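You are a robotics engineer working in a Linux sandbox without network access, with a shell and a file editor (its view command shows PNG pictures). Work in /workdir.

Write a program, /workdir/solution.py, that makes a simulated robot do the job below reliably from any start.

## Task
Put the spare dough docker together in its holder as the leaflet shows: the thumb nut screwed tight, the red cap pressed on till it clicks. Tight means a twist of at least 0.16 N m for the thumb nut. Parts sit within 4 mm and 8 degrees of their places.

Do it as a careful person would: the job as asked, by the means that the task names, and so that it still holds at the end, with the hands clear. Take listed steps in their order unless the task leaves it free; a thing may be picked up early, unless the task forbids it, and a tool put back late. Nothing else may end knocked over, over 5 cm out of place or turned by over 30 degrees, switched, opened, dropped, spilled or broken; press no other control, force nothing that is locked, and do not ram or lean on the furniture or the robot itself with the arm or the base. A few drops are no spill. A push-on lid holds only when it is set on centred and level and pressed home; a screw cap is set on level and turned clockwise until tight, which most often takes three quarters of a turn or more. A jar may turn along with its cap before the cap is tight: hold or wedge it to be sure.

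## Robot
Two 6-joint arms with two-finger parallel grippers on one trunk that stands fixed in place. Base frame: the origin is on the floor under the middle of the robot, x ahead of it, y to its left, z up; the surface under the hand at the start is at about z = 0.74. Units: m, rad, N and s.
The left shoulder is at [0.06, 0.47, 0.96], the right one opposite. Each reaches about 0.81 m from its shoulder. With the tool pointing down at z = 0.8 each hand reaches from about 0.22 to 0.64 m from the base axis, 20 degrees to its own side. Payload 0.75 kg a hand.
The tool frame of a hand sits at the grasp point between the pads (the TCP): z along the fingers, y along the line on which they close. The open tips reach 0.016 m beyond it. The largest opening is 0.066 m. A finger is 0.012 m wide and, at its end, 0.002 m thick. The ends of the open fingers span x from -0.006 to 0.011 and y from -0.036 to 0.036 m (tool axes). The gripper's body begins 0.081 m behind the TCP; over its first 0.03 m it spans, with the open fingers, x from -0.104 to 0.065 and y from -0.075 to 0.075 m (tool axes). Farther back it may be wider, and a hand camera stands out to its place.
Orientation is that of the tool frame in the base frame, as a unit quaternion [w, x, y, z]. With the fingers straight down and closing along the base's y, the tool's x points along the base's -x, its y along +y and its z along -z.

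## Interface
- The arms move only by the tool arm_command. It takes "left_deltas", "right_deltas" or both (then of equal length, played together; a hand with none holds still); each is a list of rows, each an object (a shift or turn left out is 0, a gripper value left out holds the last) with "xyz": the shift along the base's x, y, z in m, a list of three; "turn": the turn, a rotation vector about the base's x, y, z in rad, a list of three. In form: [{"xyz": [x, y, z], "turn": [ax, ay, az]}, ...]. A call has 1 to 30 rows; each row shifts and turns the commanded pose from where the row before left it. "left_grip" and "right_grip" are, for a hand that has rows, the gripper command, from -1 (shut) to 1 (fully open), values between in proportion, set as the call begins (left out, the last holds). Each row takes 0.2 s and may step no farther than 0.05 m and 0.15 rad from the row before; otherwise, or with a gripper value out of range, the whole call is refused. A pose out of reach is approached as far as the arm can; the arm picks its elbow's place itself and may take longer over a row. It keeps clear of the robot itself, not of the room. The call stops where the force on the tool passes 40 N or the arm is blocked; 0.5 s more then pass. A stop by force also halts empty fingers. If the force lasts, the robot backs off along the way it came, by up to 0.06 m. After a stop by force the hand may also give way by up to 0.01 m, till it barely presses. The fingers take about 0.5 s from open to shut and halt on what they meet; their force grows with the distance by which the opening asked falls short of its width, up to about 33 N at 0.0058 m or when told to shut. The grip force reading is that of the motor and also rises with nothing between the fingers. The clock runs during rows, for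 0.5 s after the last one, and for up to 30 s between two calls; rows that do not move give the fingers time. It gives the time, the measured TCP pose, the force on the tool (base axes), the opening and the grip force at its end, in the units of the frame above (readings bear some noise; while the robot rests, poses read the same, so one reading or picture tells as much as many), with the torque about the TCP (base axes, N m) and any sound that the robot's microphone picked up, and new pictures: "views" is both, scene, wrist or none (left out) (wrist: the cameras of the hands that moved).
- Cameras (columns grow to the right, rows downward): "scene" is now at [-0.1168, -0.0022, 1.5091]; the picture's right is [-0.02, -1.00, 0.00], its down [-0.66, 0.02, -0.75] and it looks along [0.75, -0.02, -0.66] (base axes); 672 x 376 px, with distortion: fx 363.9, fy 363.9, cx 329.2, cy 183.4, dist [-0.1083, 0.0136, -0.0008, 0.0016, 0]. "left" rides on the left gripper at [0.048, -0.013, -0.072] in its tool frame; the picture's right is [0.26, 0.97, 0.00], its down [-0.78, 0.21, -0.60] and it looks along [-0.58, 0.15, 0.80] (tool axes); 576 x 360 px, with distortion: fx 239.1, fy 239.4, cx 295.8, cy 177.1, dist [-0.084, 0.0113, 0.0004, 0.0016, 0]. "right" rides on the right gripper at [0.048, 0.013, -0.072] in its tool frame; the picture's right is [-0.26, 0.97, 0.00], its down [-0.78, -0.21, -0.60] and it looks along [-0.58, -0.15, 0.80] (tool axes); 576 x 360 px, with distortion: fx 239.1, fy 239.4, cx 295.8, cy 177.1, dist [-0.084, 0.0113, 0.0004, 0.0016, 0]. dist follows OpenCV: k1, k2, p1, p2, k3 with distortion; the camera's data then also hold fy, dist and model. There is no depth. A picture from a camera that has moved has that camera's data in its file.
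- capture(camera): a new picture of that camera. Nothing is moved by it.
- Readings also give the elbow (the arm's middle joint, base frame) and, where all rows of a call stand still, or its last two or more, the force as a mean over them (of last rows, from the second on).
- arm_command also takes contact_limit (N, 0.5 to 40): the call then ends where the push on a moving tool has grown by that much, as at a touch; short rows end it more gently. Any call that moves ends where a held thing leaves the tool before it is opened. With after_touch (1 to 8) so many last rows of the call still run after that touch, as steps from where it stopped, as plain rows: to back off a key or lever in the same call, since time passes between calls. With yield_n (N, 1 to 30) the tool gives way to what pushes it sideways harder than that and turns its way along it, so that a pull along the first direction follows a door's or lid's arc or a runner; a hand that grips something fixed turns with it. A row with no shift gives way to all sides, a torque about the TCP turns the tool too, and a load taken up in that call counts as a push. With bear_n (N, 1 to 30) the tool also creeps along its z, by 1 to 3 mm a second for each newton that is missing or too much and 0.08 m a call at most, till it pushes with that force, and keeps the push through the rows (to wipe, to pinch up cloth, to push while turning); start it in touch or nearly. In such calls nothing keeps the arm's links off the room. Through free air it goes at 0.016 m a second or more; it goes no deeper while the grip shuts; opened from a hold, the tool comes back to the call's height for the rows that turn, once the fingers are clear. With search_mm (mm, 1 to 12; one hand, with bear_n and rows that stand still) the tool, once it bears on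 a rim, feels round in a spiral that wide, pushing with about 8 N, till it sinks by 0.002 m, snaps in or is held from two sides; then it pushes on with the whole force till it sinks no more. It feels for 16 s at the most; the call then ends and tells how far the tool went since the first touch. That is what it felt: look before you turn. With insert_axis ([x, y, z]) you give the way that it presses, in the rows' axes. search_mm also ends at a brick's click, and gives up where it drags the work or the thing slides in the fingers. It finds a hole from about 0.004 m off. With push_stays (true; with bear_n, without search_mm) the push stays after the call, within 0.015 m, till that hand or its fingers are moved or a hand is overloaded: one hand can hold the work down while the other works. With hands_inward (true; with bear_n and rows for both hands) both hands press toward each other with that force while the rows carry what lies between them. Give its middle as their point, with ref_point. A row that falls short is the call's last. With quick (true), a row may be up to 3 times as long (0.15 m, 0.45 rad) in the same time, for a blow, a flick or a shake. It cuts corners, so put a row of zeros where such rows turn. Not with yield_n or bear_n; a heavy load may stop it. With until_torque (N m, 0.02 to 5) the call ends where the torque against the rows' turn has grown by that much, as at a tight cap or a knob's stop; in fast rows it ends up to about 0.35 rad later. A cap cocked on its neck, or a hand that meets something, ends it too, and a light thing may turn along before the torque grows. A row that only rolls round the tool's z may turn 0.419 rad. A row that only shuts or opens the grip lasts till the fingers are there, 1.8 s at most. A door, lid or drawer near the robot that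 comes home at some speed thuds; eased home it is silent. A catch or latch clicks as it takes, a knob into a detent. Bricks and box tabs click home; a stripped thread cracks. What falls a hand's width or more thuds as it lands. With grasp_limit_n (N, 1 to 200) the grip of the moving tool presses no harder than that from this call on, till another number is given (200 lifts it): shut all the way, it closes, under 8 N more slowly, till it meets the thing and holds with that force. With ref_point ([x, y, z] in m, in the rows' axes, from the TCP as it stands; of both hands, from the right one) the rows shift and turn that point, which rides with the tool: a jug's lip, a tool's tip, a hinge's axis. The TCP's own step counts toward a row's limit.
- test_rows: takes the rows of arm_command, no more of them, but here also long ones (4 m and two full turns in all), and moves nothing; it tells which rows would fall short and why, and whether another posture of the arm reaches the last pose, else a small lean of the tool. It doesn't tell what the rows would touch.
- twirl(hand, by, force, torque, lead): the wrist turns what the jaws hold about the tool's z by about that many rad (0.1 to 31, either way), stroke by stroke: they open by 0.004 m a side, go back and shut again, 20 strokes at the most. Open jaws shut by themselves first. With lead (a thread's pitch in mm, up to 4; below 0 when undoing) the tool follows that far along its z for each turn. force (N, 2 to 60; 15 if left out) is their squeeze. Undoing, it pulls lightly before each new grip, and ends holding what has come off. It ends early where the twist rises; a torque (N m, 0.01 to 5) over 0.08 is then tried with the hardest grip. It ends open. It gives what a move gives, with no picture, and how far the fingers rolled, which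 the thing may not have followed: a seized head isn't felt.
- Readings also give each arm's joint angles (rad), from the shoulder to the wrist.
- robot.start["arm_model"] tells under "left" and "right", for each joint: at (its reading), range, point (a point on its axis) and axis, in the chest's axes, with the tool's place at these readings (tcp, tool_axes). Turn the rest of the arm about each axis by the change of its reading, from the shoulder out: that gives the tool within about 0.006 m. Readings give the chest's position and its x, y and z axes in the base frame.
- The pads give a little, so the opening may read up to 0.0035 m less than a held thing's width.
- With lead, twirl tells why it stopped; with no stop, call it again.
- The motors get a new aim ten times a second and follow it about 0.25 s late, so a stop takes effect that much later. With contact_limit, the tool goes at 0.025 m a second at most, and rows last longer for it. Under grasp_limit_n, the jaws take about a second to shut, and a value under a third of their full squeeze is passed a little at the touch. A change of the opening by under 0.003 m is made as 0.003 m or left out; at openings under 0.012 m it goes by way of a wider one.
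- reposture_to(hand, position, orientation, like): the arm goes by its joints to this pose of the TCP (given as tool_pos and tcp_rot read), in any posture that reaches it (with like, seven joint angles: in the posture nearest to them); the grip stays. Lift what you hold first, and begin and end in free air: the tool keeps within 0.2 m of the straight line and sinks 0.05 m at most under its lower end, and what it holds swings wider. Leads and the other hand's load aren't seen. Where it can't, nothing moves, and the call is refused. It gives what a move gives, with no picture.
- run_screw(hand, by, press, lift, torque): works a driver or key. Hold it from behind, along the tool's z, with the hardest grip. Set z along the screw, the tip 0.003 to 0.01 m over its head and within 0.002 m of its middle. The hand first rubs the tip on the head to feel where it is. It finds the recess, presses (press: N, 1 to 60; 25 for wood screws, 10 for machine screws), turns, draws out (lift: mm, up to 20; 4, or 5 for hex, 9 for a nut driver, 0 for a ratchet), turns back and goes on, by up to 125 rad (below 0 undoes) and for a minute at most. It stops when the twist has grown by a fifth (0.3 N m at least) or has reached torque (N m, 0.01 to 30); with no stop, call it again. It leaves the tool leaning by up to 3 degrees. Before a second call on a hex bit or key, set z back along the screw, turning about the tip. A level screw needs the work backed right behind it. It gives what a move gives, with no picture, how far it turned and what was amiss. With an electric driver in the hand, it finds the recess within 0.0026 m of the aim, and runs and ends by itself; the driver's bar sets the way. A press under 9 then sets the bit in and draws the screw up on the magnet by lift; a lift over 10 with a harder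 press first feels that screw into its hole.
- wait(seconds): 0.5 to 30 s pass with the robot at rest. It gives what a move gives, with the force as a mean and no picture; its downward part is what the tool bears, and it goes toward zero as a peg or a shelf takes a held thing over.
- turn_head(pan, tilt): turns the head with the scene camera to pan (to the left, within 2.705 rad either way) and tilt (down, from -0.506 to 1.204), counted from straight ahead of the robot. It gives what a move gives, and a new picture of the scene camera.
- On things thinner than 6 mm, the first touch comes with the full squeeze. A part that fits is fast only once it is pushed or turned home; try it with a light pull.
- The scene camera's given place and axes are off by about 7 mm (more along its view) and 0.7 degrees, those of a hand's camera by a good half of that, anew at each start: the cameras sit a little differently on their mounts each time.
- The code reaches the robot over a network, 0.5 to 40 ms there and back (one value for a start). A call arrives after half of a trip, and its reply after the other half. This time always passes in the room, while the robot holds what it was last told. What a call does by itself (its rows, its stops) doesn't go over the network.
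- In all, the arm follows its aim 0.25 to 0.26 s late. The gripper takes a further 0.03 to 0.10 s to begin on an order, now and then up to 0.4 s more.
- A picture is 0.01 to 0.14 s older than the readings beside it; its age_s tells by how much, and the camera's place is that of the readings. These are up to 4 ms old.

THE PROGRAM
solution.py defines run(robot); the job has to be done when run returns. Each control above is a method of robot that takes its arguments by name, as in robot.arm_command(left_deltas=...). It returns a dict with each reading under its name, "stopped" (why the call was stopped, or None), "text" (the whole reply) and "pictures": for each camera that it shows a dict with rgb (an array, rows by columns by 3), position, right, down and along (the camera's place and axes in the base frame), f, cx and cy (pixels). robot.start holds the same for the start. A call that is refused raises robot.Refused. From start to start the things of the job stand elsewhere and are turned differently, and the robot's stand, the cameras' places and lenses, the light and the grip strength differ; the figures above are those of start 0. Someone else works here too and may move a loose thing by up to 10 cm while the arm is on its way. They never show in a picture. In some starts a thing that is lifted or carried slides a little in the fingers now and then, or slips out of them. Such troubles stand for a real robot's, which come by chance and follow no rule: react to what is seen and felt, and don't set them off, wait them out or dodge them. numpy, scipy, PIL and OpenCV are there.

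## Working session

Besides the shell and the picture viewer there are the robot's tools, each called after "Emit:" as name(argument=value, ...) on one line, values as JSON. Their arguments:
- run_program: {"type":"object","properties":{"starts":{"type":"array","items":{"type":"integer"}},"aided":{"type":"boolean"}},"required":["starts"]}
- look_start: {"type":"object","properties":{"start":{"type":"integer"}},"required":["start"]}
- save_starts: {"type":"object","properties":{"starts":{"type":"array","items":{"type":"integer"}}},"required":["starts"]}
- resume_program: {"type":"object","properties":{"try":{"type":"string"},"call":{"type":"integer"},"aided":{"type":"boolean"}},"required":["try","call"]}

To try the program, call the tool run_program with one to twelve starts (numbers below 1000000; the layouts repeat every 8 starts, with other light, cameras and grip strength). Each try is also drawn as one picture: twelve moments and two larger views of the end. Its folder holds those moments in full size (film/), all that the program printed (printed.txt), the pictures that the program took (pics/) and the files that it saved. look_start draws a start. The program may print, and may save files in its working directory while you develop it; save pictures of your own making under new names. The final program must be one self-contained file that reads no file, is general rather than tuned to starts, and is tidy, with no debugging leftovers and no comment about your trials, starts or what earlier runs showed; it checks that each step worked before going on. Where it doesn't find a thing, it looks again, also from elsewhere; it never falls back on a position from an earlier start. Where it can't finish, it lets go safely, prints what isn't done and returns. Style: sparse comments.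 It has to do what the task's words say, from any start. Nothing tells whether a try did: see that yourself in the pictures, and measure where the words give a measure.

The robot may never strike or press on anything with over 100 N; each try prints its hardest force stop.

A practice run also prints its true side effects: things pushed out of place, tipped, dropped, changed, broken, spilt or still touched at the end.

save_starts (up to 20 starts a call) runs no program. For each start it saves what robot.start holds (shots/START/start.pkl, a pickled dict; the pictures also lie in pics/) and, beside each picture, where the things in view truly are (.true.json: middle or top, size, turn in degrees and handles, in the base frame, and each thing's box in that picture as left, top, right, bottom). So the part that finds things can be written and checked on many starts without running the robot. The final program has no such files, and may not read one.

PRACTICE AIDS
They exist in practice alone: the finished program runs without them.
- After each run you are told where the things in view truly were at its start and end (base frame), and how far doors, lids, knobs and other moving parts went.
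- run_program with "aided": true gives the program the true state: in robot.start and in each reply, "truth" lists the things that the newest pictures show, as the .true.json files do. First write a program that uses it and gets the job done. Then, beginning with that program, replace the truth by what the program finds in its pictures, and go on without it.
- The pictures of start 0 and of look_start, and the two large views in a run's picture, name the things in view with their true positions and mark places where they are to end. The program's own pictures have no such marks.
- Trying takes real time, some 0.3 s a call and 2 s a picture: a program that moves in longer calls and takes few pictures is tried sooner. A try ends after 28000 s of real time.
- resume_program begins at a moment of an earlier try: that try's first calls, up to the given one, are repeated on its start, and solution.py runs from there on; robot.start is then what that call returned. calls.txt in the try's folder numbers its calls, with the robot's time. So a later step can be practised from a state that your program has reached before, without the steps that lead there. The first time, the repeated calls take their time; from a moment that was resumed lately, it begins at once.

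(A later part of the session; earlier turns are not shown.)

Emit:
run_program(starts=[100,101,102,103,104,105,106,107,108,109,110,111])

```text
start 100: the program ran to its end; ended at 1073 s after 762 calls; force stops 0; side effects: none; picture: runs/028_start100/film.png
truly, at the start (base frame, m): brass bush middle [0.607, -0.146, 0.744], turned -80.0 degrees; spiked wheel middle [0.428, 0.047, 0.745], turned -95.0 degrees; wheel spacer middle [0.468, -0.086, 0.744], turned -97.0 degrees; spiked wheel middle [0.426, 0.132, 0.745], turned -56.0 degrees; wheel spacer middle [0.467, -0.274, 0.744], turned -92.0 degrees; spiked wheel middle [0.473, 0.275, 0.745], turned -71.0 degrees; wheel spacer middle [0.395, -0.199, 0.744], turned -107.0 degrees; spiked wheel middle [0.671, 0.095, 0.745], turned -68.0 degrees; wheel spacer middle [0.517, -0.198, 0.744], turned -61.0 degrees; spiked wheel middle [0.527, 0.11, 0.745], turned -42.0 degrees; wheel spacer middle [0.666, -0.158, 0.744], turned -79.0 degrees; spiked wheel middle [0.607, 0.237, 0.745], turned -35.0 degrees; brass bush middle [0.578, -0.223, 0.744], turned -97.0 degrees; thumb nut middle [0.577, -0.325, 0.746], turned -80.0 degrees; axle cap middle [0.687, -0.236, 0.748], turned -102.0 degrees; docker frame middle [0.626, -0.07, 0.838], turned -90.0 degrees
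truly, at the end (base frame, m): brass bush middle [0.535, -0.069, 0.893], turned -76.0 degrees; spiked wheel middle [0.535, -0.069, 0.79], turned -18.0 degrees; wheel spacer middle [0.535, -0.07, 0.799], turned -93.0 degrees; spiked wheel middle [0.535, -0.069, 0.827], turned -50.0 degrees; wheel spacer middle [0.535, -0.069, 0.856], turned -78.0 degrees; spiked wheel middle [0.535, -0.069, 0.884], turned -101.0 degrees; wheel spacer middle [0.535, -0.069, 0.837], turned -91.0 degrees; spiked wheel middle [0.535, -0.069, 0.846], turned -95.0 degrees; wheel spacer middle [0.535, -0.07, 0.818], turned -36.0 degrees; spiked wheel middle [0.535, -0.07, 0.809], turned -51.0 degrees; wheel spacer middle [0.535, -0.069, 0.874], turned -71.0 degrees; spiked wheel middle [0.535, -0.069, 0.865], turned -54.0 degrees; thumb nut middle [0.535, -0.069, 0.906], turned -59.0 degrees; axle cap middle [0.535, -0.068, 0.923], turned -67.0 degrees; docker frame middle [0.626, -0.07, 0.838], turned -91.0 degrees
                                                                                                                                                                                                                                                                                                                                                                                                                                                                                                                                                                                                                                                                                                                                                                                                                                                                                                                                                                                                                                                                                                                                                                                                                                                                                                                                                                                                                                             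                                                                                                                                                                                                                                                                                                                                                                                                                                                                                                                                                                                                                                                                                                                                                                                                                                                                                                                                                                                                                                                                                                                
DONE calls 762 clock 1072.9 real 3025

start 101: the program ran to its end; ended at 1141 s after 809 calls; force stops 0; side effects: none; picture: runs/028_start101/film.png
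truly, at the start (base frame, m): brass bush middle [0.615, -0.198, 0.744], turned -68.0 degrees; spiked wheel middle [0.4, -0.062, 0.745], turned -100.0 degrees; wheel spacer middle [0.527, -0.137, 0.744], turned -114.0 degrees; spiked wheel middle [0.451, 0.126, 0.745], turned -83.0 degrees; wheel spacer middle [0.478, -0.182, 0.744], turned -114.0 degrees; spiked wheel middle [0.393, 0.228, 0.745], turned -60.0 degrees; wheel spacer middle [0.513, -0.339, 0.744], turned -69.0 degrees; spiked wheel middle [0.518, 0.027, 0.745], turned -62.0 degrees; wheel spacer middle [0.637, -0.268, 0.744], turned -67.0 degrees; spiked wheel middle [0.545, 0.158, 0.745], turned -21.0 degrees; wheel spacer middle [0.563, -0.237, 0.744], turned -75.0 degrees; spiked wheel middle [0.542, 0.265, 0.745], turned -18.0 degrees; brass bush middle [0.695, -0.258, 0.744], turned -91.0 degrees; thumb nut middle [0.599, -0.441, 0.746], turned -100.0 degrees; axle cap middle [0.656, -0.377, 0.748], turned -70.0 degrees; docker frame middle [0.626, -0.07, 0.838], turned -90.0 degrees
truly, at the end (base frame, m): spiked wheel middle [0.535, -0.07, 0.79], turned -126.0 degrees; wheel spacer middle [0.535, -0.07, 0.818], turned -125.0 degrees; spiked wheel middle [0.535, -0.07, 0.809], turned -95.0 degrees; spiked wheel middle [0.535, -0.07, 0.865], turned -71.0 degrees; wheel spacer middle [0.535, -0.07, 0.856], turned -43.0 degrees; spiked wheel middle [0.535, -0.07, 0.846], turned -91.0 degrees; wheel spacer middle [0.535, -0.07, 0.874], turned -41.0 degrees; spiked wheel middle [0.535, -0.07, 0.827], turned -35.0 degrees; wheel spacer middle [0.535, -0.07, 0.837], turned -63.0 degrees; spiked wheel middle [0.535, -0.07, 0.884], turned -41.0 degrees; brass bush middle [0.535, -0.07, 0.893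], turned -56.0 degrees; thumb nut middle [0.535, -0.07, 0.906], turned -66.0 degrees; axle cap middle [0.535, -0.07, 0.923], turned -39.0 degrees; dough docker leaflet middle [0.784, 0.249, 0.873], turned -101.0 degrees; docker frame middle [0.626, -0.07, 0.838], turned -90.0 degrees
                                                                                                                                                                                                                                                                                                                                                                                                                                                                                                                                                                                                                                                                                                                                                                                                                                                                                                                                                                                                                                                                                                                                                                                                                                                                                                                                                                                                                                                                                                                                                                                                                                                                                                                                                                                                                                                                                                                                                                                                                                                                                                                                                                                                  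                                                                                                                                                                                                                                                                                                                                                           
DONE calls 809 clock 1141.1 real 3350

start 102: the program ran to its end; ended at 1056 s after 754 calls; force stops 0; side effects: none; picture: runs/028_start102/film.png
truly, at the start (base frame, m): brass bush middle [0.626, -0.134, 0.744], turned -108.0 degrees; spiked wheel middle [0.393, -0.028, 0.745], turned -84.0 degrees; wheel spacer middle [0.418, -0.125, 0.744], turned -81.0 degrees; spiked wheel middle [0.474, 0.062, 0.745], turned -71.0 degrees; wheel spacer middle [0.367, -0.168, 0.744], turned -56.0 degrees; spiked wheel middle [0.347, 0.133, 0.745], turned -69.0 degrees; wheel spacer middle [0.471, -0.271, 0.744], turned -94.0 degrees; spiked wheel middle [0.602, 0.019, 0.745], turned -53.0 degrees; wheel spacer middle [0.645, -0.189, 0.744], turned -55.0 degrees; spiked wheel middle [0.473, 0.157, 0.745], turned -53.0 degrees; wheel spacer middle [0.494, -0.141, 0.744], turned -45.0 degrees; spiked wheel middle [0.653, 0.299, 0.745], turned -42.0 degrees; brass bush middle [0.625, -0.307, 0.744], turned -85.0 degrees; thumb nut middle [0.391, -0.378, 0.746], turned -122.0 degrees; axle cap middle [0.588, -0.421, 0.748], turned -94.0 degrees; docker frame middle [0.626, -0.07, 0.838], turned -90.0 degrees
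truly, at the end (base frame, m): spiked wheel middle [0.535, -0.07, 0.79], turned -96.0 degrees; wheel spacer middle [0.535, -0.07, 0.818], turned -95.0 degrees; spiked wheel middle [0.535, -0.07, 0.809], turned -70.0 degrees; wheel spacer middle [0.535, -0.07, 0.837], turned -63.0 degrees; spiked wheel middle [0.535, -0.071, 0.846], turned -61.0 degrees; wheel spacer middle [0.535, -0.07, 0.856], turned -78.0 degrees; spiked wheel middle [0.535, -0.071, 0.865], turned -66.0 degrees; wheel spacer middle [0.535, -0.071, 0.874], turned -27.0 degrees; spiked wheel middle [0.535, -0.071, 0.827], turned -65.0 degrees; wheel spacer middle [0.535, -0.07, 0.799], turned -46.0 degrees; spiked wheel middle [0.535, -0.071, 0.884], turned -57.0 degrees; brass bush middle [0.535, -0.071, 0.893], turned -30.0 degrees; thumb nut middle [0.535, -0.071, 0.906], turned -97.0 degrees; axle cap middle [0.535, -0.071, 0.923], turned -71.0 degrees; docker frame middle [0.626, -0.07, 0.838], turned -90.0 degrees
                                                                                                                                                                                                                                                                                                                                                                                                                                                                                                                                                                                                                                                                                                                                                                                                                                                                                                                                                                                                                                                                                                                                                                                                                                                                                                                                                                                                                                                 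                                                                                                                                                                                                                                                                                                                                                                                                                                                                                                                                                                                                                                                                                                                                                                                                                                                                                                                                                                                                                                                                                                            
DONE calls 754 clock 1055.8 real 3126

start 103: the program ran to its end; ended at 1078 s after 777 calls; force stops 0; side effects: none; picture: runs/028_start103/film.png
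truly, at the start (base frame, m): brass bush middle [0.599, -0.068, 0.744], turned -123.0 degrees; spiked wheel middle [0.44, 0.075, 0.745], turned -119.0 degrees; wheel spacer middle [0.453, -0.044, 0.744], turned -96.0 degrees; spiked wheel middle [0.452, 0.182, 0.745], turned -113.0 degrees; wheel spacer middle [0.423, -0.166, 0.744], turned -50.0 degrees; spiked wheel middle [0.459, 0.345, 0.745], turned -30.0 degrees; wheel spacer middle [0.374, -0.162, 0.744], turned -41.0 degrees; spiked wheel middle [0.651, 0.118, 0.745], turned -91.0 degrees; wheel spacer middle [0.537, -0.103, 0.744], turned -38.0 degrees; spiked wheel middle [0.544, 0.233, 0.745], turned -44.0 degrees; wheel spacer middle [0.42, -0.088, 0.744], turned -47.0 degrees; spiked wheel middle [0.606, 0.373, 0.745], turned -22.0 degrees; brass bush middle [0.592, -0.197, 0.744], turned -70.0 degrees; thumb nut middle [0.448, -0.279, 0.746], turned -58.0 degrees; axle cap middle [0.545, -0.27, 0.748], turned -53.0 degrees; docker frame middle [0.626, 0.03, 0.838], turned -90.0 degrees
truly, at the end (base frame, m): spiked wheel middle [0.535, 0.03, 0.79], turned -151.0 degrees; spiked wheel middle [0.535, 0.03, 0.809], turned 180.0 degrees; wheel spacer middle [0.535, 0.03, 0.874], turned -35.0 degrees; spiked wheel middle [0.536, 0.03, 0.865], turned -58.0 degrees; wheel spacer middle [0.536, 0.03, 0.856], turned -33.0 degrees; spiked wheel middle [0.536, 0.03, 0.846], turned -82.0 degrees; spiked wheel middle [0.535, 0.03, 0.827], turned -57.0 degrees; wheel spacer middle [0.536, 0.03, 0.837], turned -42.0 degrees; spiked wheel middle [0.535, 0.03, 0.884], turned -28.0 degrees; brass bush middle [0.535, 0.03, 0.893], turned -11.0 degrees; thumb nut middle [0.536, 0.03, 0.906], turned -37.0 degrees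; axle cap middle [0.536, 0.03, 0.923], turned -29.0 degrees
                                                                                                                                                                                                                                                                                                                                                                                                                                                                                                                                                                                                                                                                                                                                                                                                                                                                                                                                                                                                                                                                                                                                                                                                                                                                                                                                                                                                                                                                                                                                                                                                                                                                                                                                                                                                                                                                                                                                                                                                                                                                                                                                                                                                                                                                                                                                                                                                                                   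                                                                                                                          
DONE calls 777 clock 1077.8 real 3403

start 104: the program ran to its end; ended at 1067 s after 771 calls; force stops 0; side effects: none; picture: runs/028_start104/film.png
truly, at the start (base frame, m): spiked wheel middle [0.421, 0.05, 0.745], turned -72.0 degrees; wheel spacer middle [0.48, -0.126, 0.744], turned -65.0 degrees; spiked wheel middle [0.421, 0.158, 0.745], turned -59.0 degrees; wheel spacer middle [0.548, -0.141, 0.744], turned -106.0 degrees; spiked wheel middle [0.475, 0.254, 0.745], turned -92.0 degrees; wheel spacer middle [0.518, -0.361, 0.744], turned -82.0 degrees; spiked wheel middle [0.525, 0.021, 0.745], turned -48.0 degrees; wheel spacer middle [0.535, -0.207, 0.744], turned -79.0 degrees; spiked wheel middle [0.563, 0.134, 0.745], turned -75.0 degrees; wheel spacer middle [0.59, -0.275, 0.744], turned -83.0 degrees; spiked wheel middle [0.6, 0.237, 0.745], turned -36.0 degrees; brass bush middle [0.607, -0.228, 0.744], turned -76.0 degrees; thumb nut middle [0.356, -0.3, 0.746], turned -129.0 degrees; axle cap middle [0.547, -0.299, 0.748], turned -114.0 degrees; docker frame middle [0.626, -0.07, 0.838], turned -90.0 degrees
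truly, at the end (base frame, m): brass bush middle [0.535, -0.07, 0.893], turned -63.0 degrees; spiked wheel middle [0.535, -0.07, 0.79], turned -64.0 degrees; wheel spacer middle [0.535, -0.07, 0.799], turned -66.0 degrees; spiked wheel middle [0.535, -0.07, 0.827], turned -56.0 degrees; wheel spacer middle [0.535, -0.07, 0.837], turned -109.0 degrees; spiked wheel middle [0.535, -0.07, 0.884], turned -104.0 degrees; wheel spacer middle [0.535, -0.07, 0.874], turned -44.0 degrees; spiked wheel middle [0.535, -0.07, 0.809], turned -64.0 degrees; wheel spacer middle [0.535, -0.07, 0.818], turned -67.0 degrees; spiked wheel middle [0.535, -0.07, 0.846], turned -96.0 degrees; wheel spacer middle [0.535, -0.07, 0.856], turned -67.0 degrees; spiked wheel middle [0.535, -0.07, 0.865], turned -67.0 degrees; thumb nut middle [0.535, -0.07, 0.906], turned -120.0 degrees; axle cap middle [0.535, -0.07, 0.923], turned -95.0 degrees; docker frame middle [0.625, -0.071, 0.838], turned -91.0 degrees
                                                                                                                                                                                                                                                                                                                                                                                                                                                                                                                                                                                                                                                                                                                                                                                                                                                                                                                                                                                                                                                                                                                                                                                                                                                                                                                                                                                                                                                     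                                                                                                                                                                                                                                                                                                                                                                                                                                                                                                                                                                                                                                                                                                                                                                                                                                                                                                                                                                                                                                                                                                        
DONE calls 771 clock 1067.4 real 3081

start 105: the program ran to its end; ended at 1086 s after 800 calls; force stops 0; side effects: none; picture: runs/028_start105/film.png
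truly, at the start (base frame, m): brass bush middle [0.647, -0.11, 0.744], turned -117.0 degrees; spiked wheel middle [0.453, 0.054, 0.745], turned -116.0 degrees; wheel spacer middle [0.438, -0.064, 0.744], turned -87.0 degrees; spiked wheel middle [0.463, 0.176, 0.745], turned -105.0 degrees; wheel spacer middle [0.381, -0.038, 0.744], turned -103.0 degrees; spiked wheel middle [0.478, 0.386, 0.745], turned -43.0 degrees; wheel spacer middle [0.391, -0.153, 0.744], turned -60.0 degrees; spiked wheel middle [0.58, 0.123, 0.745], turned -75.0 degrees; wheel spacer middle [0.5, -0.108, 0.744], turned -34.0 degrees; spiked wheel middle [0.586, 0.241, 0.745], turned -38.0 degrees; wheel spacer middle [0.55, -0.087, 0.744], turned -78.0 degrees; spiked wheel middle [0.583, 0.391, 0.745], turned -50.0 degrees; brass bush middle [0.597, -0.043, 0.744], turned -88.0 degrees; thumb nut middle [0.522, -0.32, 0.746], turned -118.0 degrees; axle cap middle [0.6, -0.242, 0.748], turned -68.0 degrees; docker frame middle [0.625, 0.03, 0.838], turned -90.0 degrees
truly, at the end (base frame, m): brass bush middle [0.536, 0.031, 0.893], turned -82.0 degrees; spiked wheel middle [0.536, 0.03, 0.79], turned -119.0 degrees; spiked wheel middle [0.536, 0.031, 0.809], turned -120.0 degrees; spiked wheel middle [0.535, 0.031, 0.884], turned -81.0 degrees; wheel spacer middle [0.535, 0.031, 0.874], turned -51.0 degrees; spiked wheel middle [0.535, 0.031, 0.846], turned -89.0 degrees; wheel spacer middle [0.535, 0.031, 0.856], turned -38.0 degrees; spiked wheel middle [0.535, 0.031, 0.827], turned -59.0 degrees; spiked wheel middle [0.535, 0.031, 0.865], turned -81.0 degrees; thumb nut middle [0.535, 0.03, 0.906], turned -90.0 degrees; axle cap middle [0.535, 0.03, 0.923], turned -47.0 degrees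; dough docker leaflet middle [0.805, 0.3, 0.873], turned -105.0 degrees
                                                                                                                                                                                                                                                                                                                                                                                                                                                                                                                                                                                                                                                                                                                                                                                                                                                                                                                                                                                                                                                                                                                                                                                                                                                                                                                                                                                                                                                                                                                                                                                                                                                                                                                                                                                                                                                                                                                                                                                                                                                                                                                                                                                                                                                                                                                                                                                                                       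                                                                                                                                      
DONE calls 800 clock 1086.2 real 3312

start 106: the program ran to its end; ended at 1076 s after 760 calls; force stops 0; side effects: none; picture: runs/028_start106/film.png
truly, at the start (base frame, m): brass bush middle [0.467, 0.029, 0.744], turned -51.0 degrees; spiked wheel middle [0.449, 0.152, 0.745], turned -50.0 degrees; wheel spacer middle [0.54, -0.201, 0.744], turned -104.0 degrees; spiked wheel middle [0.467, 0.251, 0.745], turned -53.0 degrees; wheel spacer middle [0.423, -0.099, 0.744], turned -69.0 degrees; spiked wheel middle [0.405, 0.363, 0.745], turned -57.0 degrees; wheel spacer middle [0.529, -0.296, 0.744], turned -84.0 degrees; spiked wheel middle [0.68, 0.198, 0.745], turned -61.0 degrees; wheel spacer middle [0.515, -0.05, 0.744], turned -96.0 degrees; spiked wheel middle [0.586, 0.199, 0.745], turned -59.0 degrees; wheel spacer middle [0.444, -0.047, 0.744], turned -45.0 degrees; spiked wheel middle [0.613, 0.326, 0.745], turned -20.0 degrees; brass bush middle [0.653, -0.098, 0.744], turned -82.0 degrees; thumb nut middle [0.362, -0.185, 0.746], turned -107.0 degrees; axle cap middle [0.644, -0.313, 0.748], turned -66.0 degrees; docker frame middle [0.626, 0.03, 0.838], turned -90.0 degrees
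truly, at the end (base frame, m): spiked wheel middle [0.536, 0.03, 0.79], turned -59.0 degrees; spiked wheel middle [0.535, 0.03, 0.827], turned -46.0 degrees; wheel spacer middle [0.536, 0.03, 0.856], turned -39.0 degrees; spiked wheel middle [0.536, 0.03, 0.865], turned -84.0 degrees; wheel spacer middle [0.536, 0.03, 0.874], turned -54.0 degrees; spiked wheel middle [0.536, 0.03, 0.884], turned -54.0 degrees; spiked wheel middle [0.535, 0.03, 0.809], turned -90.0 degrees; spiked wheel middle [0.536, 0.03, 0.846], turned -59.0 degrees; brass bush middle [0.536, 0.03, 0.893], turned -61.0 degrees; thumb nut middle [0.536, 0.03, 0.906], turned -86.0 degrees; axle cap middle [0.536, 0.03, 0.923], turned -49.0 degrees
                                                                                                                                                                                                                                                                                                                                                                                                                                                                                                                                                                                                                                                                                                                                                                                                                                                                                                                                                                                                                                                                                                                                                                                                                                                                                                                                                                                                                                                                                                                                                                                                                                                                                                                                        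                                                                                                                                                                                                                                                                                                                                                                                                                                                                                                                                                                                                                                                                                                                                                                                                                     
DONE calls 760 clock 1075.5 real 3172

start 107: the program ran to its end; ended at 1083 s after 778 calls; force stops 0; side effects: none; picture: runs/028_start107/film.png
truly, at the start (base frame, m): brass bush middle [0.527, -0.029, 0.744], turned -101.0 degrees; spiked wheel middle [0.419, 0.128, 0.745], turned -104.0 degrees; wheel spacer middle [0.583, -0.196, 0.744], turned -107.0 degrees; spiked wheel middle [0.446, 0.261, 0.745], turned -94.0 degrees; wheel spacer middle [0.49, -0.118, 0.744], turned -109.0 degrees; spiked wheel middle [0.361, 0.281, 0.745], turned -43.0 degrees; wheel spacer middle [0.397, -0.189, 0.744], turned -67.0 degrees; spiked wheel middle [0.512, 0.139, 0.745], turned -77.0 degrees; wheel spacer middle [0.485, -0.056, 0.744], turned -61.0 degrees; spiked wheel middle [0.638, 0.197, 0.745], turned -74.0 degrees; wheel spacer middle [0.426, -0.057, 0.744], turned -42.0 degrees; spiked wheel middle [0.589, 0.382, 0.745], turned -47.0 degrees; brass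 bush middle [0.663, -0.17, 0.744], turned -100.0 degrees; thumb nut middle [0.525, -0.24, 0.746], turned -93.0 degrees; axle cap middle [0.557, -0.147, 0.748], turned -86.0 degrees; docker frame middle [0.626, 0.03, 0.838], turned -90.0 degrees
truly, at the end (base frame, m): brass bush middle [0.535, 0.031, 0.893], turned -123.0 degrees; spiked wheel middle [0.536, 0.03, 0.809], turned -90.0 degrees; wheel spacer middle [0.535, 0.03, 0.874], turned -100.0 degrees; spiked wheel middle [0.535, 0.03, 0.827], turned -120.0 degrees; spiked wheel middle [0.535, 0.03, 0.846], turned -72.0 degrees; wheel spacer middle [0.536, 0.03, 0.856], turned -59.0 degrees; spiked wheel middle [0.535, 0.03, 0.79], turned -90.0 degrees; wheel spacer middle [0.535, 0.03, 0.837], turned -72.0 degrees; spiked wheel middle [0.535, 0.03, 0.865], turned -89.0 degrees; spiked wheel middle [0.535, 0.03, 0.884], turned -71.0 degrees; thumb nut middle [0.536, 0.031, 0.906], turned -71.0 degrees; axle cap middle [0.536, 0.031, 0.923], turned -87.0 degrees
                                                                                                                                                                                                                                                                                                                                                                                                                                                                                                                                                                                                                                                                                                                                                                                                                                                                                                                                                                                                                                                                                                                                                                                                                                                                                                                                                                                                            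                                                                                                                                                                                                                                                                                                                                                                                                                                                                                                                                                                                                                                                                                                                                                                                                                                                                                                                                                                                                                                                                                                                                                 
DONE calls 778 clock 1082.7 real 3094

start 108: the program ran to its end; ended at 1124 s after 833 calls; force stops 0; side effects: none; picture: runs/028_start108/film.png
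truly, at the start (base frame, m): brass bush middle [0.607, -0.146, 0.744], turned -80.0 degrees; spiked wheel middle [0.428, 0.047, 0.745], turned -95.0 degrees; wheel spacer middle [0.468, -0.086, 0.744], turned -97.0 degrees; spiked wheel middle [0.426, 0.132, 0.745], turned -56.0 degrees; wheel spacer middle [0.467, -0.274, 0.744], turned -92.0 degrees; spiked wheel middle [0.473, 0.275, 0.745], turned -71.0 degrees; wheel spacer middle [0.395, -0.199, 0.744], turned -107.0 degrees; spiked wheel middle [0.671, 0.095, 0.745], turned -68.0 degrees; wheel spacer middle [0.517, -0.198, 0.744], turned -61.0 degrees; spiked wheel middle [0.527, 0.11, 0.745], turned -42.0 degrees; wheel spacer middle [0.666, -0.158, 0.744], turned -79.0 degrees; spiked wheel middle [0.607, 0.237, 0.745], turned -35.0 degrees; brass bush middle [0.578, -0.223, 0.744], turned -97.0 degrees; thumb nut middle [0.577, -0.325, 0.746], turned -80.0 degrees; axle cap middle [0.687, -0.236, 0.748], turned -102.0 degrees; docker frame middle [0.626, -0.07, 0.838], turned -90.0 degrees
truly, at the end (base frame, m): brass bush middle [0.536, -0.072, 0.893], turned -96.0 degrees; spiked wheel middle [0.535, -0.07, 0.79], turned 145.0 degrees; wheel spacer middle [0.536, -0.071, 0.799], turned -99.0 degrees; spiked wheel middle [0.536, -0.071, 0.827], turned -51.0 degrees; wheel spacer middle [0.536, -0.071, 0.856], turned -76.0 degrees; spiked wheel middle [0.536, -0.071, 0.884], turned -101.0 degrees; wheel spacer middle [0.536, -0.071, 0.837], turned -93.0 degrees; spiked wheel middle [0.536, -0.071, 0.846], turned -91.0 degrees; wheel spacer middle [0.536, -0.07, 0.818], turned -51.0 degrees; spiked wheel middle [0.536, -0.07, 0.809], turned -63.0 degrees; wheel spacer middle [0.536, -0.071,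 0.874], turned -79.0 degrees; spiked wheel middle [0.536, -0.071, 0.865], turned -63.0 degrees; thumb nut middle [0.535, -0.071, 0.906], turned -58.0 degrees; axle cap middle [0.535, -0.072, 0.923], turned -67.0 degrees; docker frame middle [0.626, -0.071, 0.838], turned -90.0 degrees
                                                                                                                                                                                                                                                                                                                                                                                                                                                                                                                                                                                                                                                                                                                                                                                                                                                                                                                                                                                                                                                                                                                                                                                                                                                                                                                                                                                                                                                                                                                                                                                                                                                                                                                                                                                                                                                                                                                                                                                                                                                                                                                                                                                                 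                                                                                                                                                                                                                                                                                                                                                            
DONE calls 833 clock 1124.4 real 3635

start 109: the program ran to its end; ended at 1190 s after 864 calls; force stops 0; side effects: none; picture: runs/028_start109/film.png
truly, at the start (base frame, m): brass bush middle [0.615, -0.198, 0.744], turned -68.0 degrees; spiked wheel middle [0.4, -0.062, 0.745], turned -100.0 degrees; wheel spacer middle [0.527, -0.138, 0.744], turned -114.0 degrees; spiked wheel middle [0.451, 0.125, 0.745], turned -83.0 degrees; wheel spacer middle [0.478, -0.183, 0.744], turned -114.0 degrees; spiked wheel middle [0.393, 0.227, 0.745], turned -60.0 degrees; wheel spacer middle [0.513, -0.339, 0.744], turned -69.0 degrees; spiked wheel middle [0.518, 0.027, 0.745], turned -62.0 degrees; wheel spacer middle [0.637, -0.269, 0.744], turned -67.0 degrees; spiked wheel middle [0.545, 0.157, 0.745], turned -21.0 degrees; wheel spacer middle [0.563, -0.237, 0.744], turned -75.0 degrees; spiked wheel middle [0.543, 0.265, 0.745], turned -18.0 degrees; brass bush middle [0.695, -0.258, 0.744], turned -91.0 degrees; thumb nut middle [0.599, -0.441, 0.746], turned -100.0 degrees; axle cap middle [0.656, -0.377, 0.748], turned -70.0 degrees
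truly, at the end (base frame, m): spiked wheel middle [0.535, -0.07, 0.79], turned -127.0 degrees; wheel spacer middle [0.536, -0.07, 0.818], turned -126.0 degrees; spiked wheel middle [0.536, -0.07, 0.809], turned -96.0 degrees; wheel spacer middle [0.536, -0.07, 0.799], turned -109.0 degrees; spiked wheel middle [0.535, -0.07, 0.865], turned -53.0 degrees; wheel spacer middle [0.535, -0.07, 0.856], turned -42.0 degrees; spiked wheel middle [0.535, -0.07, 0.846], turned -94.0 degrees; wheel spacer middle [0.535, -0.07, 0.874], turned -18.0 degrees; spiked wheel middle [0.536, -0.07, 0.827], turned -36.0 degrees; wheel spacer middle [0.536, -0.07, 0.837], turned -67.0 degrees; spiked wheel middle [0.535, -0.07, 0.884], turned -26.0 degrees; brass bush middle [0.535, -0.07, 0.893], turned -77.0 degrees; thumb nut middle [0.536, -0.07, 0.906], turned -66.0 degrees; axle cap middle [0.536, -0.07, 0.923], turned -25.0 degrees; dough docker leaflet middle [0.784, 0.249, 0.873], turned -101.0 degrees; docker frame middle [0.626, -0.071, 0.838], turned -91.0 degrees
                                                                                                                                                                                                                                                                                                                                                                                                                                                                                                                                                                                                                                                                                                                                                                                                                                                                                                                                                                                                                                                                                                                                                                                                                                                                                                                                                                           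                                                                                                                                                                                                                                                                                                                                                                                                                                                                                                                                                                                                                                                                                                                                                                                                                                                                                                                                                                                                                                                                                                                                                                                  
DONE calls 864 clock 1190.0 real 3697

start 110: the program ran to its end; ended at 1063 s after 760 calls; force stops 0; side effects: none; picture: runs/028_start110/film.png
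truly, at the start (base frame, m): brass bush middle [0.626, -0.134, 0.744], turned -108.0 degrees; spiked wheel middle [0.393, -0.028, 0.745], turned -84.0 degrees; wheel spacer middle [0.418, -0.125, 0.744], turned -81.0 degrees; spiked wheel middle [0.474, 0.062, 0.745], turned -71.0 degrees; wheel spacer middle [0.367, -0.168, 0.744], turned -56.0 degrees; spiked wheel middle [0.347, 0.133, 0.745], turned -69.0 degrees; wheel spacer middle [0.471, -0.271, 0.744], turned -94.0 degrees; spiked wheel middle [0.602, 0.019, 0.745], turned -53.0 degrees; wheel spacer middle [0.645, -0.189, 0.744], turned -55.0 degrees; spiked wheel middle [0.473, 0.157, 0.745], turned -53.0 degrees; wheel spacer middle [0.494, -0.141, 0.744], turned -45.0 degrees; spiked wheel middle [0.653, 0.299, 0.745], turned -42.0 degrees; brass bush middle [0.625, -0.307, 0.744], turned -85.0 degrees; thumb nut middle [0.391, -0.378, 0.746], turned -122.0 degrees; axle cap middle [0.588, -0.421, 0.748], turned -94.0 degrees; docker frame middle [0.626, -0.07, 0.838], turned -90.0 degrees
truly, at the end (base frame, m): spiked wheel middle [0.536, -0.07, 0.79], turned -96.0 degrees; wheel spacer middle [0.535, -0.07, 0.818], turned -85.0 degrees; spiked wheel middle [0.536, -0.07, 0.809], turned -66.0 degrees; wheel spacer middle [0.536, -0.07, 0.837], turned -65.0 degrees; spiked wheel middle [0.535, -0.07, 0.865], turned -63.0 degrees; wheel spacer middle [0.535, -0.07, 0.856], turned -82.0 degrees; spiked wheel middle [0.535, -0.07, 0.846], turned -65.0 degrees; wheel spacer middle [0.535, -0.07, 0.874], turned -20.0 degrees; spiked wheel middle [0.535, -0.07, 0.827], turned -65.0 degrees; wheel spacer middle [0.535, -0.07, 0.799], turned -42.0 degrees; spiked wheel middle [0.535, -0.07, 0.884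], turned -50.0 degrees; brass bush middle [0.535, -0.07, 0.893], turned -27.0 degrees; thumb nut middle [0.536, -0.07, 0.906], turned -98.0 degrees; axle cap middle [0.536, -0.07, 0.923], turned -75.0 degrees; docker frame middle [0.626, -0.07, 0.838], turned -90.0 degrees
                                                                                                                                                                                                                                                                                                                                                                                                                                                                                                                                                                                                                                                                                                                                                                                                                                                                                                                                                                                                                                                                                                                                                                                                                                                                                                                                                                                                                                                                                                                                                                                                                                                                                                                                                                                                                                                                                                                                                                                                                                                                                                                                                                                                             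                                                                                                                                                                                                                                                                                                                                                
DONE calls 760 clock 1063.4 real 3190

start 111: the program ran to its end; ended at 1076 s after 797 calls; force stops 0; side effects: none; picture: runs/028_start111/film.png
truly, at the start (base frame, m): brass bush middle [0.599, -0.068, 0.744], turned -123.0 degrees; spiked wheel middle [0.44, 0.075, 0.745], turned -119.0 degrees; wheel spacer middle [0.453, -0.044, 0.744], turned -96.0 degrees; spiked wheel middle [0.452, 0.182, 0.745], turned -113.0 degrees; wheel spacer middle [0.423, -0.166, 0.744], turned -50.0 degrees; spiked wheel middle [0.459, 0.345, 0.745], turned -30.0 degrees; wheel spacer middle [0.374, -0.162, 0.744], turned -41.0 degrees; spiked wheel middle [0.651, 0.118, 0.745], turned -91.0 degrees; wheel spacer middle [0.537, -0.103, 0.744], turned -38.0 degrees; spiked wheel middle [0.544, 0.233, 0.745], turned -44.0 degrees; wheel spacer middle [0.42, -0.088, 0.744], turned -47.0 degrees; spiked wheel middle [0.606, 0.373, 0.745], turned -22.0 degrees; brass bush middle [0.592, -0.197, 0.744], turned -70.0 degrees; thumb nut middle [0.448, -0.279, 0.746], turned -58.0 degrees; axle cap middle [0.545, -0.27, 0.748], turned -53.0 degrees; docker frame middle [0.626, 0.03, 0.838], turned -90.0 degrees
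truly, at the end (base frame, m): spiked wheel middle [0.535, 0.03, 0.79], turned -116.0 degrees; spiked wheel middle [0.536, 0.029, 0.846], turned -103.0 degrees; wheel spacer middle [0.536, 0.029, 0.874], turned -37.0 degrees; spiked wheel middle [0.536, 0.029, 0.865], turned -57.0 degrees; wheel spacer middle [0.536, 0.029, 0.856], turned -27.0 degrees; spiked wheel middle [0.536, 0.03, 0.809], turned -86.0 degrees; spiked wheel middle [0.536, 0.029, 0.827], turned -56.0 degrees; spiked wheel middle [0.535, 0.028, 0.884], turned -46.0 degrees; brass bush middle [0.535, 0.029, 0.893], turned -29.0 degrees; thumb nut middle [0.535, 0.028, 0.906], turned -34.0 degrees; axle cap middle [0.535, 0.028, 0.923], turned -27.0 degrees
                                                                                                                                                                                                                                                                                                                                                                                                                                                                                                                                                                                                                                                                                                                                                                                                                                                                                                                                                                                                                                                                                                                                                                                                                                                                                                                                                                                                                                                                                                                                                                                                                                                                                                                             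                                                                                                                                                                                                                                                                                                                                                                                                                                                                                                                                                                                                                                                                                                                                                                                                                                
DONE calls 797 clock 1076.4 real 3177
```

```bash
cd /workdir; for f in runs/028*/printed.txt; do s=$(echo $f | cut -c15-17); echo "$s enters $(grep -c '    enter' $f) above $(grep -c '    above' $f) sights $(grep -c '  sight' $f) caught $(grep -c CAUGHT $f) press $(grep '    press ' $f | tail -1 | awk '{print $2}') wrench $(grep WRENCH $f | tr -d ' \n' | sed 's/WRENCH//g')"; grep -E 'SETBACK|  !|REFUSED|Warn' $f | grep -v 'heard: snap' | cut -c1-170 | sed 's/^/      /'; done
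```

```text
100 enters 16 above 15 sights 15 caught 0 press 20 wrench [54.43.34.31.][21.46.44.39.]
101 enters 19 above 15 sights 15 caught 0 press 28 wrench [1.1.-3.8.][23.33.17.27.][23.5.40.43.]
         ! 277 arm_command ['heard: thud', 'stopped in row 8 (left hand): the held thing left the tool; the commanded pose is now the measured one'] [544.2  89.8 895.4]
      SETBACK the left arm stopped: stopped in row 8 (left hand): the held thing left the tool; the commanded pose is now the measured one
102 enters 15 above 15 sights 15 caught 0 press 24 wrench [30.31.10.42.][14.29.63.39.]
103 enters 18 above 16 sights 15 caught 0 press 20 wrench [1.4.-5.4.][3.2.1.3.][9.17.26.26.][36.27.11.-1.]
104 enters 18 above 15 sights 15 caught 0 press 32 wrench [7.5.-3.5.][35.42.37.30.][22.38.45.28.]
      SETBACK the spacer is not where it was
105 enters 19 above 17 sights 16 caught 0 press 24 wrench [17.25.22.46.][19.39.58.42.]
      SETBACK the bush is not on its seat
         ! 137 arm_command ['stopped in row 5 (left hand): the held thing left the tool; the commanded pose is now the measured one'] [529.   31.8 921.4]
      SETBACK the left arm stopped: stopped in row 5 (left hand): the held thing left the tool; the commanded pose is now the measured one
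         ! 463 arm_command ['stopped in row 5 (left hand): the held thing left the tool; the commanded pose is now the measured one'] [529.5  29.3 926.2]
      SETBACK the left arm stopped: stopped in row 5 (left hand): the held thing left the tool; the commanded pose is now the measured one
106 enters 15 above 15 sights 15 caught 0 press 16 wrench [30.30.29.49.][25.30.60.38.]
107 enters 15 above 15 sights 15 caught 0 press 24 wrench [7.3.-1.-3.][18.25.29.39.][39.15.10.6.]
108 enters 33 above 23 sights 17 caught 0 press 24 wrench [7.5.5.7.][30.35.32.27.][24.31.33.32.]
109 enters 27 above 21 sights 16 caught 0 press 20 wrench [1.9.-3.-2.][5.1.-1.4.][-1.-8.5.2.][17.23.24.26.][18.20.30.32.]
      SETBACK the wheel is not where it was
110 enters 18 above 15 sights 15 caught 0 press 28 wrench [26.20.21.34.][-9.23.59.46.]
      SETBACK the spacer is not where it was
111 enters 16 above 15 sights 15 caught 0 press 16 wrench [3.2.4.2.][23.21.39.46.][31.11.20.37.]
      SETBACK the wheel is not where it was
```

View /workdir/runs/028_start109/film.png

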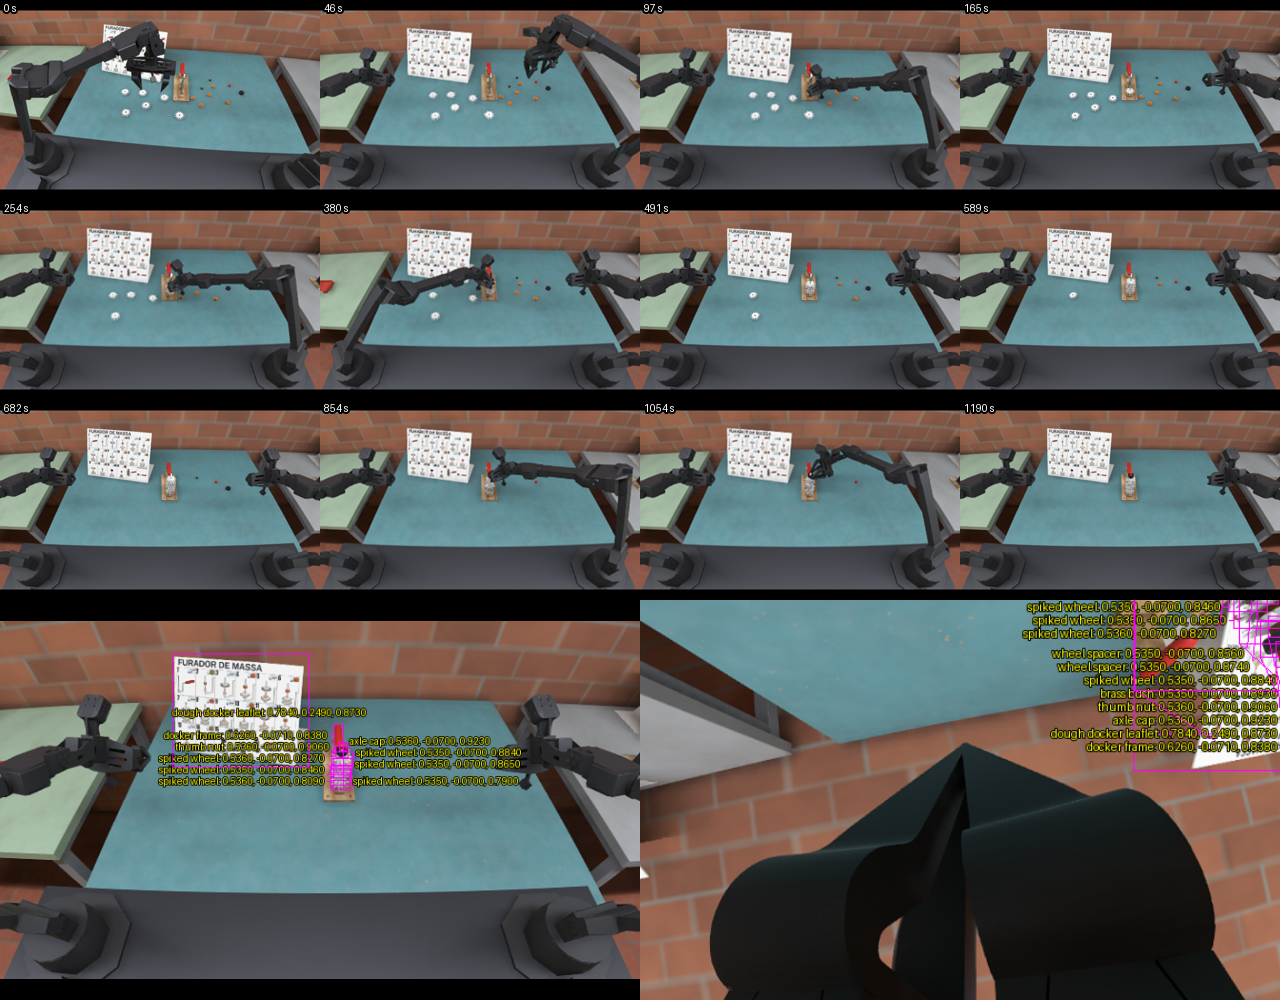

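```bash
cd /workdir; f=runs/028_start105/printed.txt; sed -n '1,48p' $f | cut -c1-165; echo ...; grep -B9 -A6 '! 463' $f | cut -c1-165
```

```text
stock [2, 6, 5, 1, 1] tip [530.6  26.2 924. ]
  cal [ 0.3  0.1  0.4  0.   0.6 -0.2 -0.5 -0.1  0. ] [ 0.2 -0.1 -2.4 -3.8 -3.8]
  cal [ 1.4 -0.4  0.5 -5.1  1.1 -0.5  0.1  0.   0.1] [ 5.2 -3.2 -1.7 -5.5  0.2]
== 0 bush call 49 t 48 real 58
  lying #58 right [592.4 -49.2 746.8] d[-0.3 -1.8  2.3] lean 0 q 0.88 yaw 15 clr 2 
    trimmed #59 r77 [ 2.8 -0.3  9.3] e[ -3   8  17  17  -5 -23] F[-4.3  0.6  2.2] Tz-0.10 w29.1
    sink #60 r78 [0.1 0.4 0. ] e[ 0  5  4  4  4 -5] F[-1.4  0.6  4.8] Tz0.12 w29.1
    shut #63 r82 [0.6 0.8 0.9] e[  2  21   4 -12   0  14] F[-0.6  0.2  1.3] Tz-0.12 w14.6
    carried True #66 r91 [-1.4  1.7 30.6] e[ 1  7 19 -1  0  1] F[-7.4  0.3 -1.3] Tz0.00 w14.6
  sight #72 tip [528.9  24.  923.7] d[-2.8 -0.3 -0.3] q 0.72 hold [ 7.  -0.1 13.7] 47.5 d[ 0.2 -0.1  0.1] -0.6 q 0.86 
    above #79 r106 [0.1 0.3 6.9] e[ 0 22  5  2  8  0] F[2.5 0.4 0.3] Tz0.01 w14.6
    enter #80 r107 [-0.9 -0.1 -9.3] e[ 0  9  7  0  2 -2] F[-4.7 -0.4  0.7] Tz-0.01 w14.6
    lower #81 r110 [ -1.6  -0.5 110. ] e[ -2   5   6   9   0 -10] F[ 0.6 -0.1  2.5] Tz-0.02 w14.6
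    lower #82 r113 [-1.3 -0.4 76.3] e[ 0  9 -3 -7  9  9] F[ 1.  -0.   1.8] Tz-0.01 w14.6
    lower #83 r116 [-1.2  0.  44.6] e[ -2   6  -2  20   8 -22] F[ 2.2 -0.4  3. ] Tz0.00 w14.6
    lower #84 r118 [-0.4  0.2 12.9] e[  1   7  15 -15   2  15] F[-4.   0.2  0.7] Tz0.00 w14.6
    lower #85 r120 [0.1 1.  1. ] e[  1   3  13  10   6 -11] F[-4.9  0.3  5. ] Tz0.04 w14.6
  seated #91 [-3.6  0.3  1. ] q 0.25  | frame 
SETBACK the bush is not on its seat
== 0 bush call 92 t 109 real 126
  seated #102 [-1.6  3.8  1.9] q 0.88  | frame 
== 1 wheel call 103 t 121 real 135
  lying #112 left [447.1  51.5 746.4] d[-1.   1.2  1.4] lean 0 q 0.77 yaw 7 clr 4 
    trimmed #113 r145 [ 3.5  0.1 10.3] e[  2   8  17 -20  -7  19] F[-4.3 -0.4  1.2] Tz0.04 w44.0
    sink #114 r145 [ 0.2 -0.  -0.6] e[ -1   6   4 -14   2  14] F[0.  0.8 2. ] Tz-0.01 w44.0
    shut #117 r149 [ 0.1 -0.3 -0.4] e[ 0 19  7 -8  2  5] F[0.9 0.2 0.5] Tz-0.02 w32.9
    carried True #120 r155 [-1.   1.  31.2] e[ 0  7 17  1  0 -3] F[-5.2 -0.6 -0.7] Tz0.00 w32.9
  sight #126 tip [528.8  27.4 924.3] d[-2.4  2.4  0.6] q 0.82 hold [ 9.7 -0.  15.7] 47.8 d[ 0.2 -0.   0.2] -0.1 q 0.70 
    above #135 r172 [ 0.2 -0.2  9.2] e[-1 22  5 -7  8 11] F[ 3.1 -0.4  0.9] Tz0.02 w32.9
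    enter #136 r173 [-0.9 -0.1 -6.1] e[ 0  4  7 -4  2  1] F[-1.   0.5  1.4] Tz0.01 w32.9
   ! 137 arm_command ['stopped in row 5 (left hand): the held thing left the tool; the commanded pose is now the measured one'] [529.   31.8 921.4]
SETBACK the left arm stopped: stopped in row 5 (left hand): the held thing left the tool; the commanded pose is now the measured one
== 1 wheel call 144 t 166 real 182
  seated #154 [ 0.2 -1.2  1.5] q 0.91  | frame 
== 2 spacer call 155 t 178 real 191
  lying #164 right [374.9 -44.7 747. ] d[-0.6 -2.3  2.5] lean 0 q 0.92 yaw 0 clr 4 
    trimmed #165 r202 [ 4.8 -0.3 12.2] e[  0   5  15 -15  -2  14] F[-3.8 -0.2  1.8] Tz-0.04 w34.7
    sink #166 r203 [-0.1  0.1 -0.2] e[ 0  4  4 -3  5  1] F[-1.2  0.1  0.2] Tz-0.04 w34.7
    shut #169 r206 [0.1 0.1 0.1] e[ 0 18  5  1  2 -5] F[-0.7 -0.3 -0.4] Tz0.01 w20.8
    carried True #172 r212 [-1.2  0.8 29.4] e[ 5  7 24 -3 -8  3] F[-6.4  0.4 -1.4] Tz-0.02 w20.8
  sight #178 tip [528.2  23.4 924.1] d[-3.3 -2.3 -0.2] q 0.66 hold [ 5.3 -0.  14.2] 47.1 d[ 1.  -0.   0.3] -0.4 q 0.80 
    above #181 r221 [ 0.5 -0.4  7.1] e[-3 23  7  2 -1  0] F[ 4.2  0.  -0.2] Tz0.01 w20.8
    enter #182 r222 [ 0.3 -0.6 -6.8] e[ 0  7  7 -2 -3  2] F[-1.8 -0.2  1.1] Tz-0.03 w20.8
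    lower #183 r225 [-1.  -0.8 92.9] e[ -2   5   0   8   5 -11] F[ 2.1 -0.5  2.4] Tz0.02 w20.8
    lower #184 r228 [-0.8 -0.5 60.1] e[-1  8 -3  4  6 -3] F[2.7 0.1 2. ] Tz0.00 w20.8
    lower #185 r233 [-0.5  0.1 30.2] e[  2   3   1 -20   1  18] F[2.6 1.  2.2] Tz0.01 w20.8
    lower #186 r236 [0.6 0.5 1. ] e[ 0  5 12  4  2 -2] F[-5.9  1.3  3.3] Tz0.01 w20.8
  seated #192 [1.1 2.7 2.4] q 0.97  | frame 
...
== 9 wheel call 436 t 515 real 613
  lying #445 left [578.4 387.7 744.5] d[-0.5 -0.5 -0.5] lean 0 q 0.70 yaw 4 clr 4 
    trimmed #446 r620 [ 5.   0.9 12.1] e[-1  5 13 -6  0  4] F[-2.4  0.1  0.9] Tz0.05 w44.0
    sink #447 r621 [ 0.4  0.5 -0.4] e[ 0  6  5 -7  2  9] F[ 0.  -0.1  1.3] Tz-0.03 w44.0
    shut #450 r626 [ 0.4  0.7 -0.2] e[  2  18   5  17   2 -16] F[ 0.5 -0.3 -0.8] Tz0.00 w32.9
    carried True #453 r634 [-1.8 -2.7 30.8] e[ 2  4 25 -5 -9  8] F[-6.7  0.3 -0.5] Tz0.02 w32.9
  sight #459 tip [528.5  25.2 924.6] d[ 0.6 -1.2 -1.4] q 0.83 hold [10.1 -0.  15.4] 47.4 d[ 0.  -0.   0.3] -0.1 q 0.75 
    above #461 r643 [ 0.6 -0.2  6.4] e[-1 22  8 -6  0  9] F[3.3 0.3 0.2] Tz0.01 w32.9
    enter #462 r644 [-0.2 -0.5 -5.7] e[ 1  4  9 -1 -2  0] F[ 0.7 -0.2  2.1] Tz-0.01 w32.9
   ! 463 arm_command ['stopped in row 5 (left hand): the held thing left the tool; the commanded pose is now the measured one'] [529.5  29.3 926.2]
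SETBACK the left arm stopped: stopped in row 5 (left hand): the held thing left the tool; the commanded pose is now the measured one
== 9 wheel call 470 t 553 real 670
  seated #480 [-0.1  0.7  1.6] q 0.91  | frame 
== 10 spacer call 481 t 564 real 679
  lying #490 right [ 384.8 -159.5  746.3] d[-0.2 -1.8  1.8] lean 0 q 0.95 yaw 0 clr 4 
    trimmed #492 r687 [ 5.   0.2 11.6] e[ 0 17  5 -2  0  0] F[ 0.2 -0.6 -1.8] Tz0.02 w34.7
```

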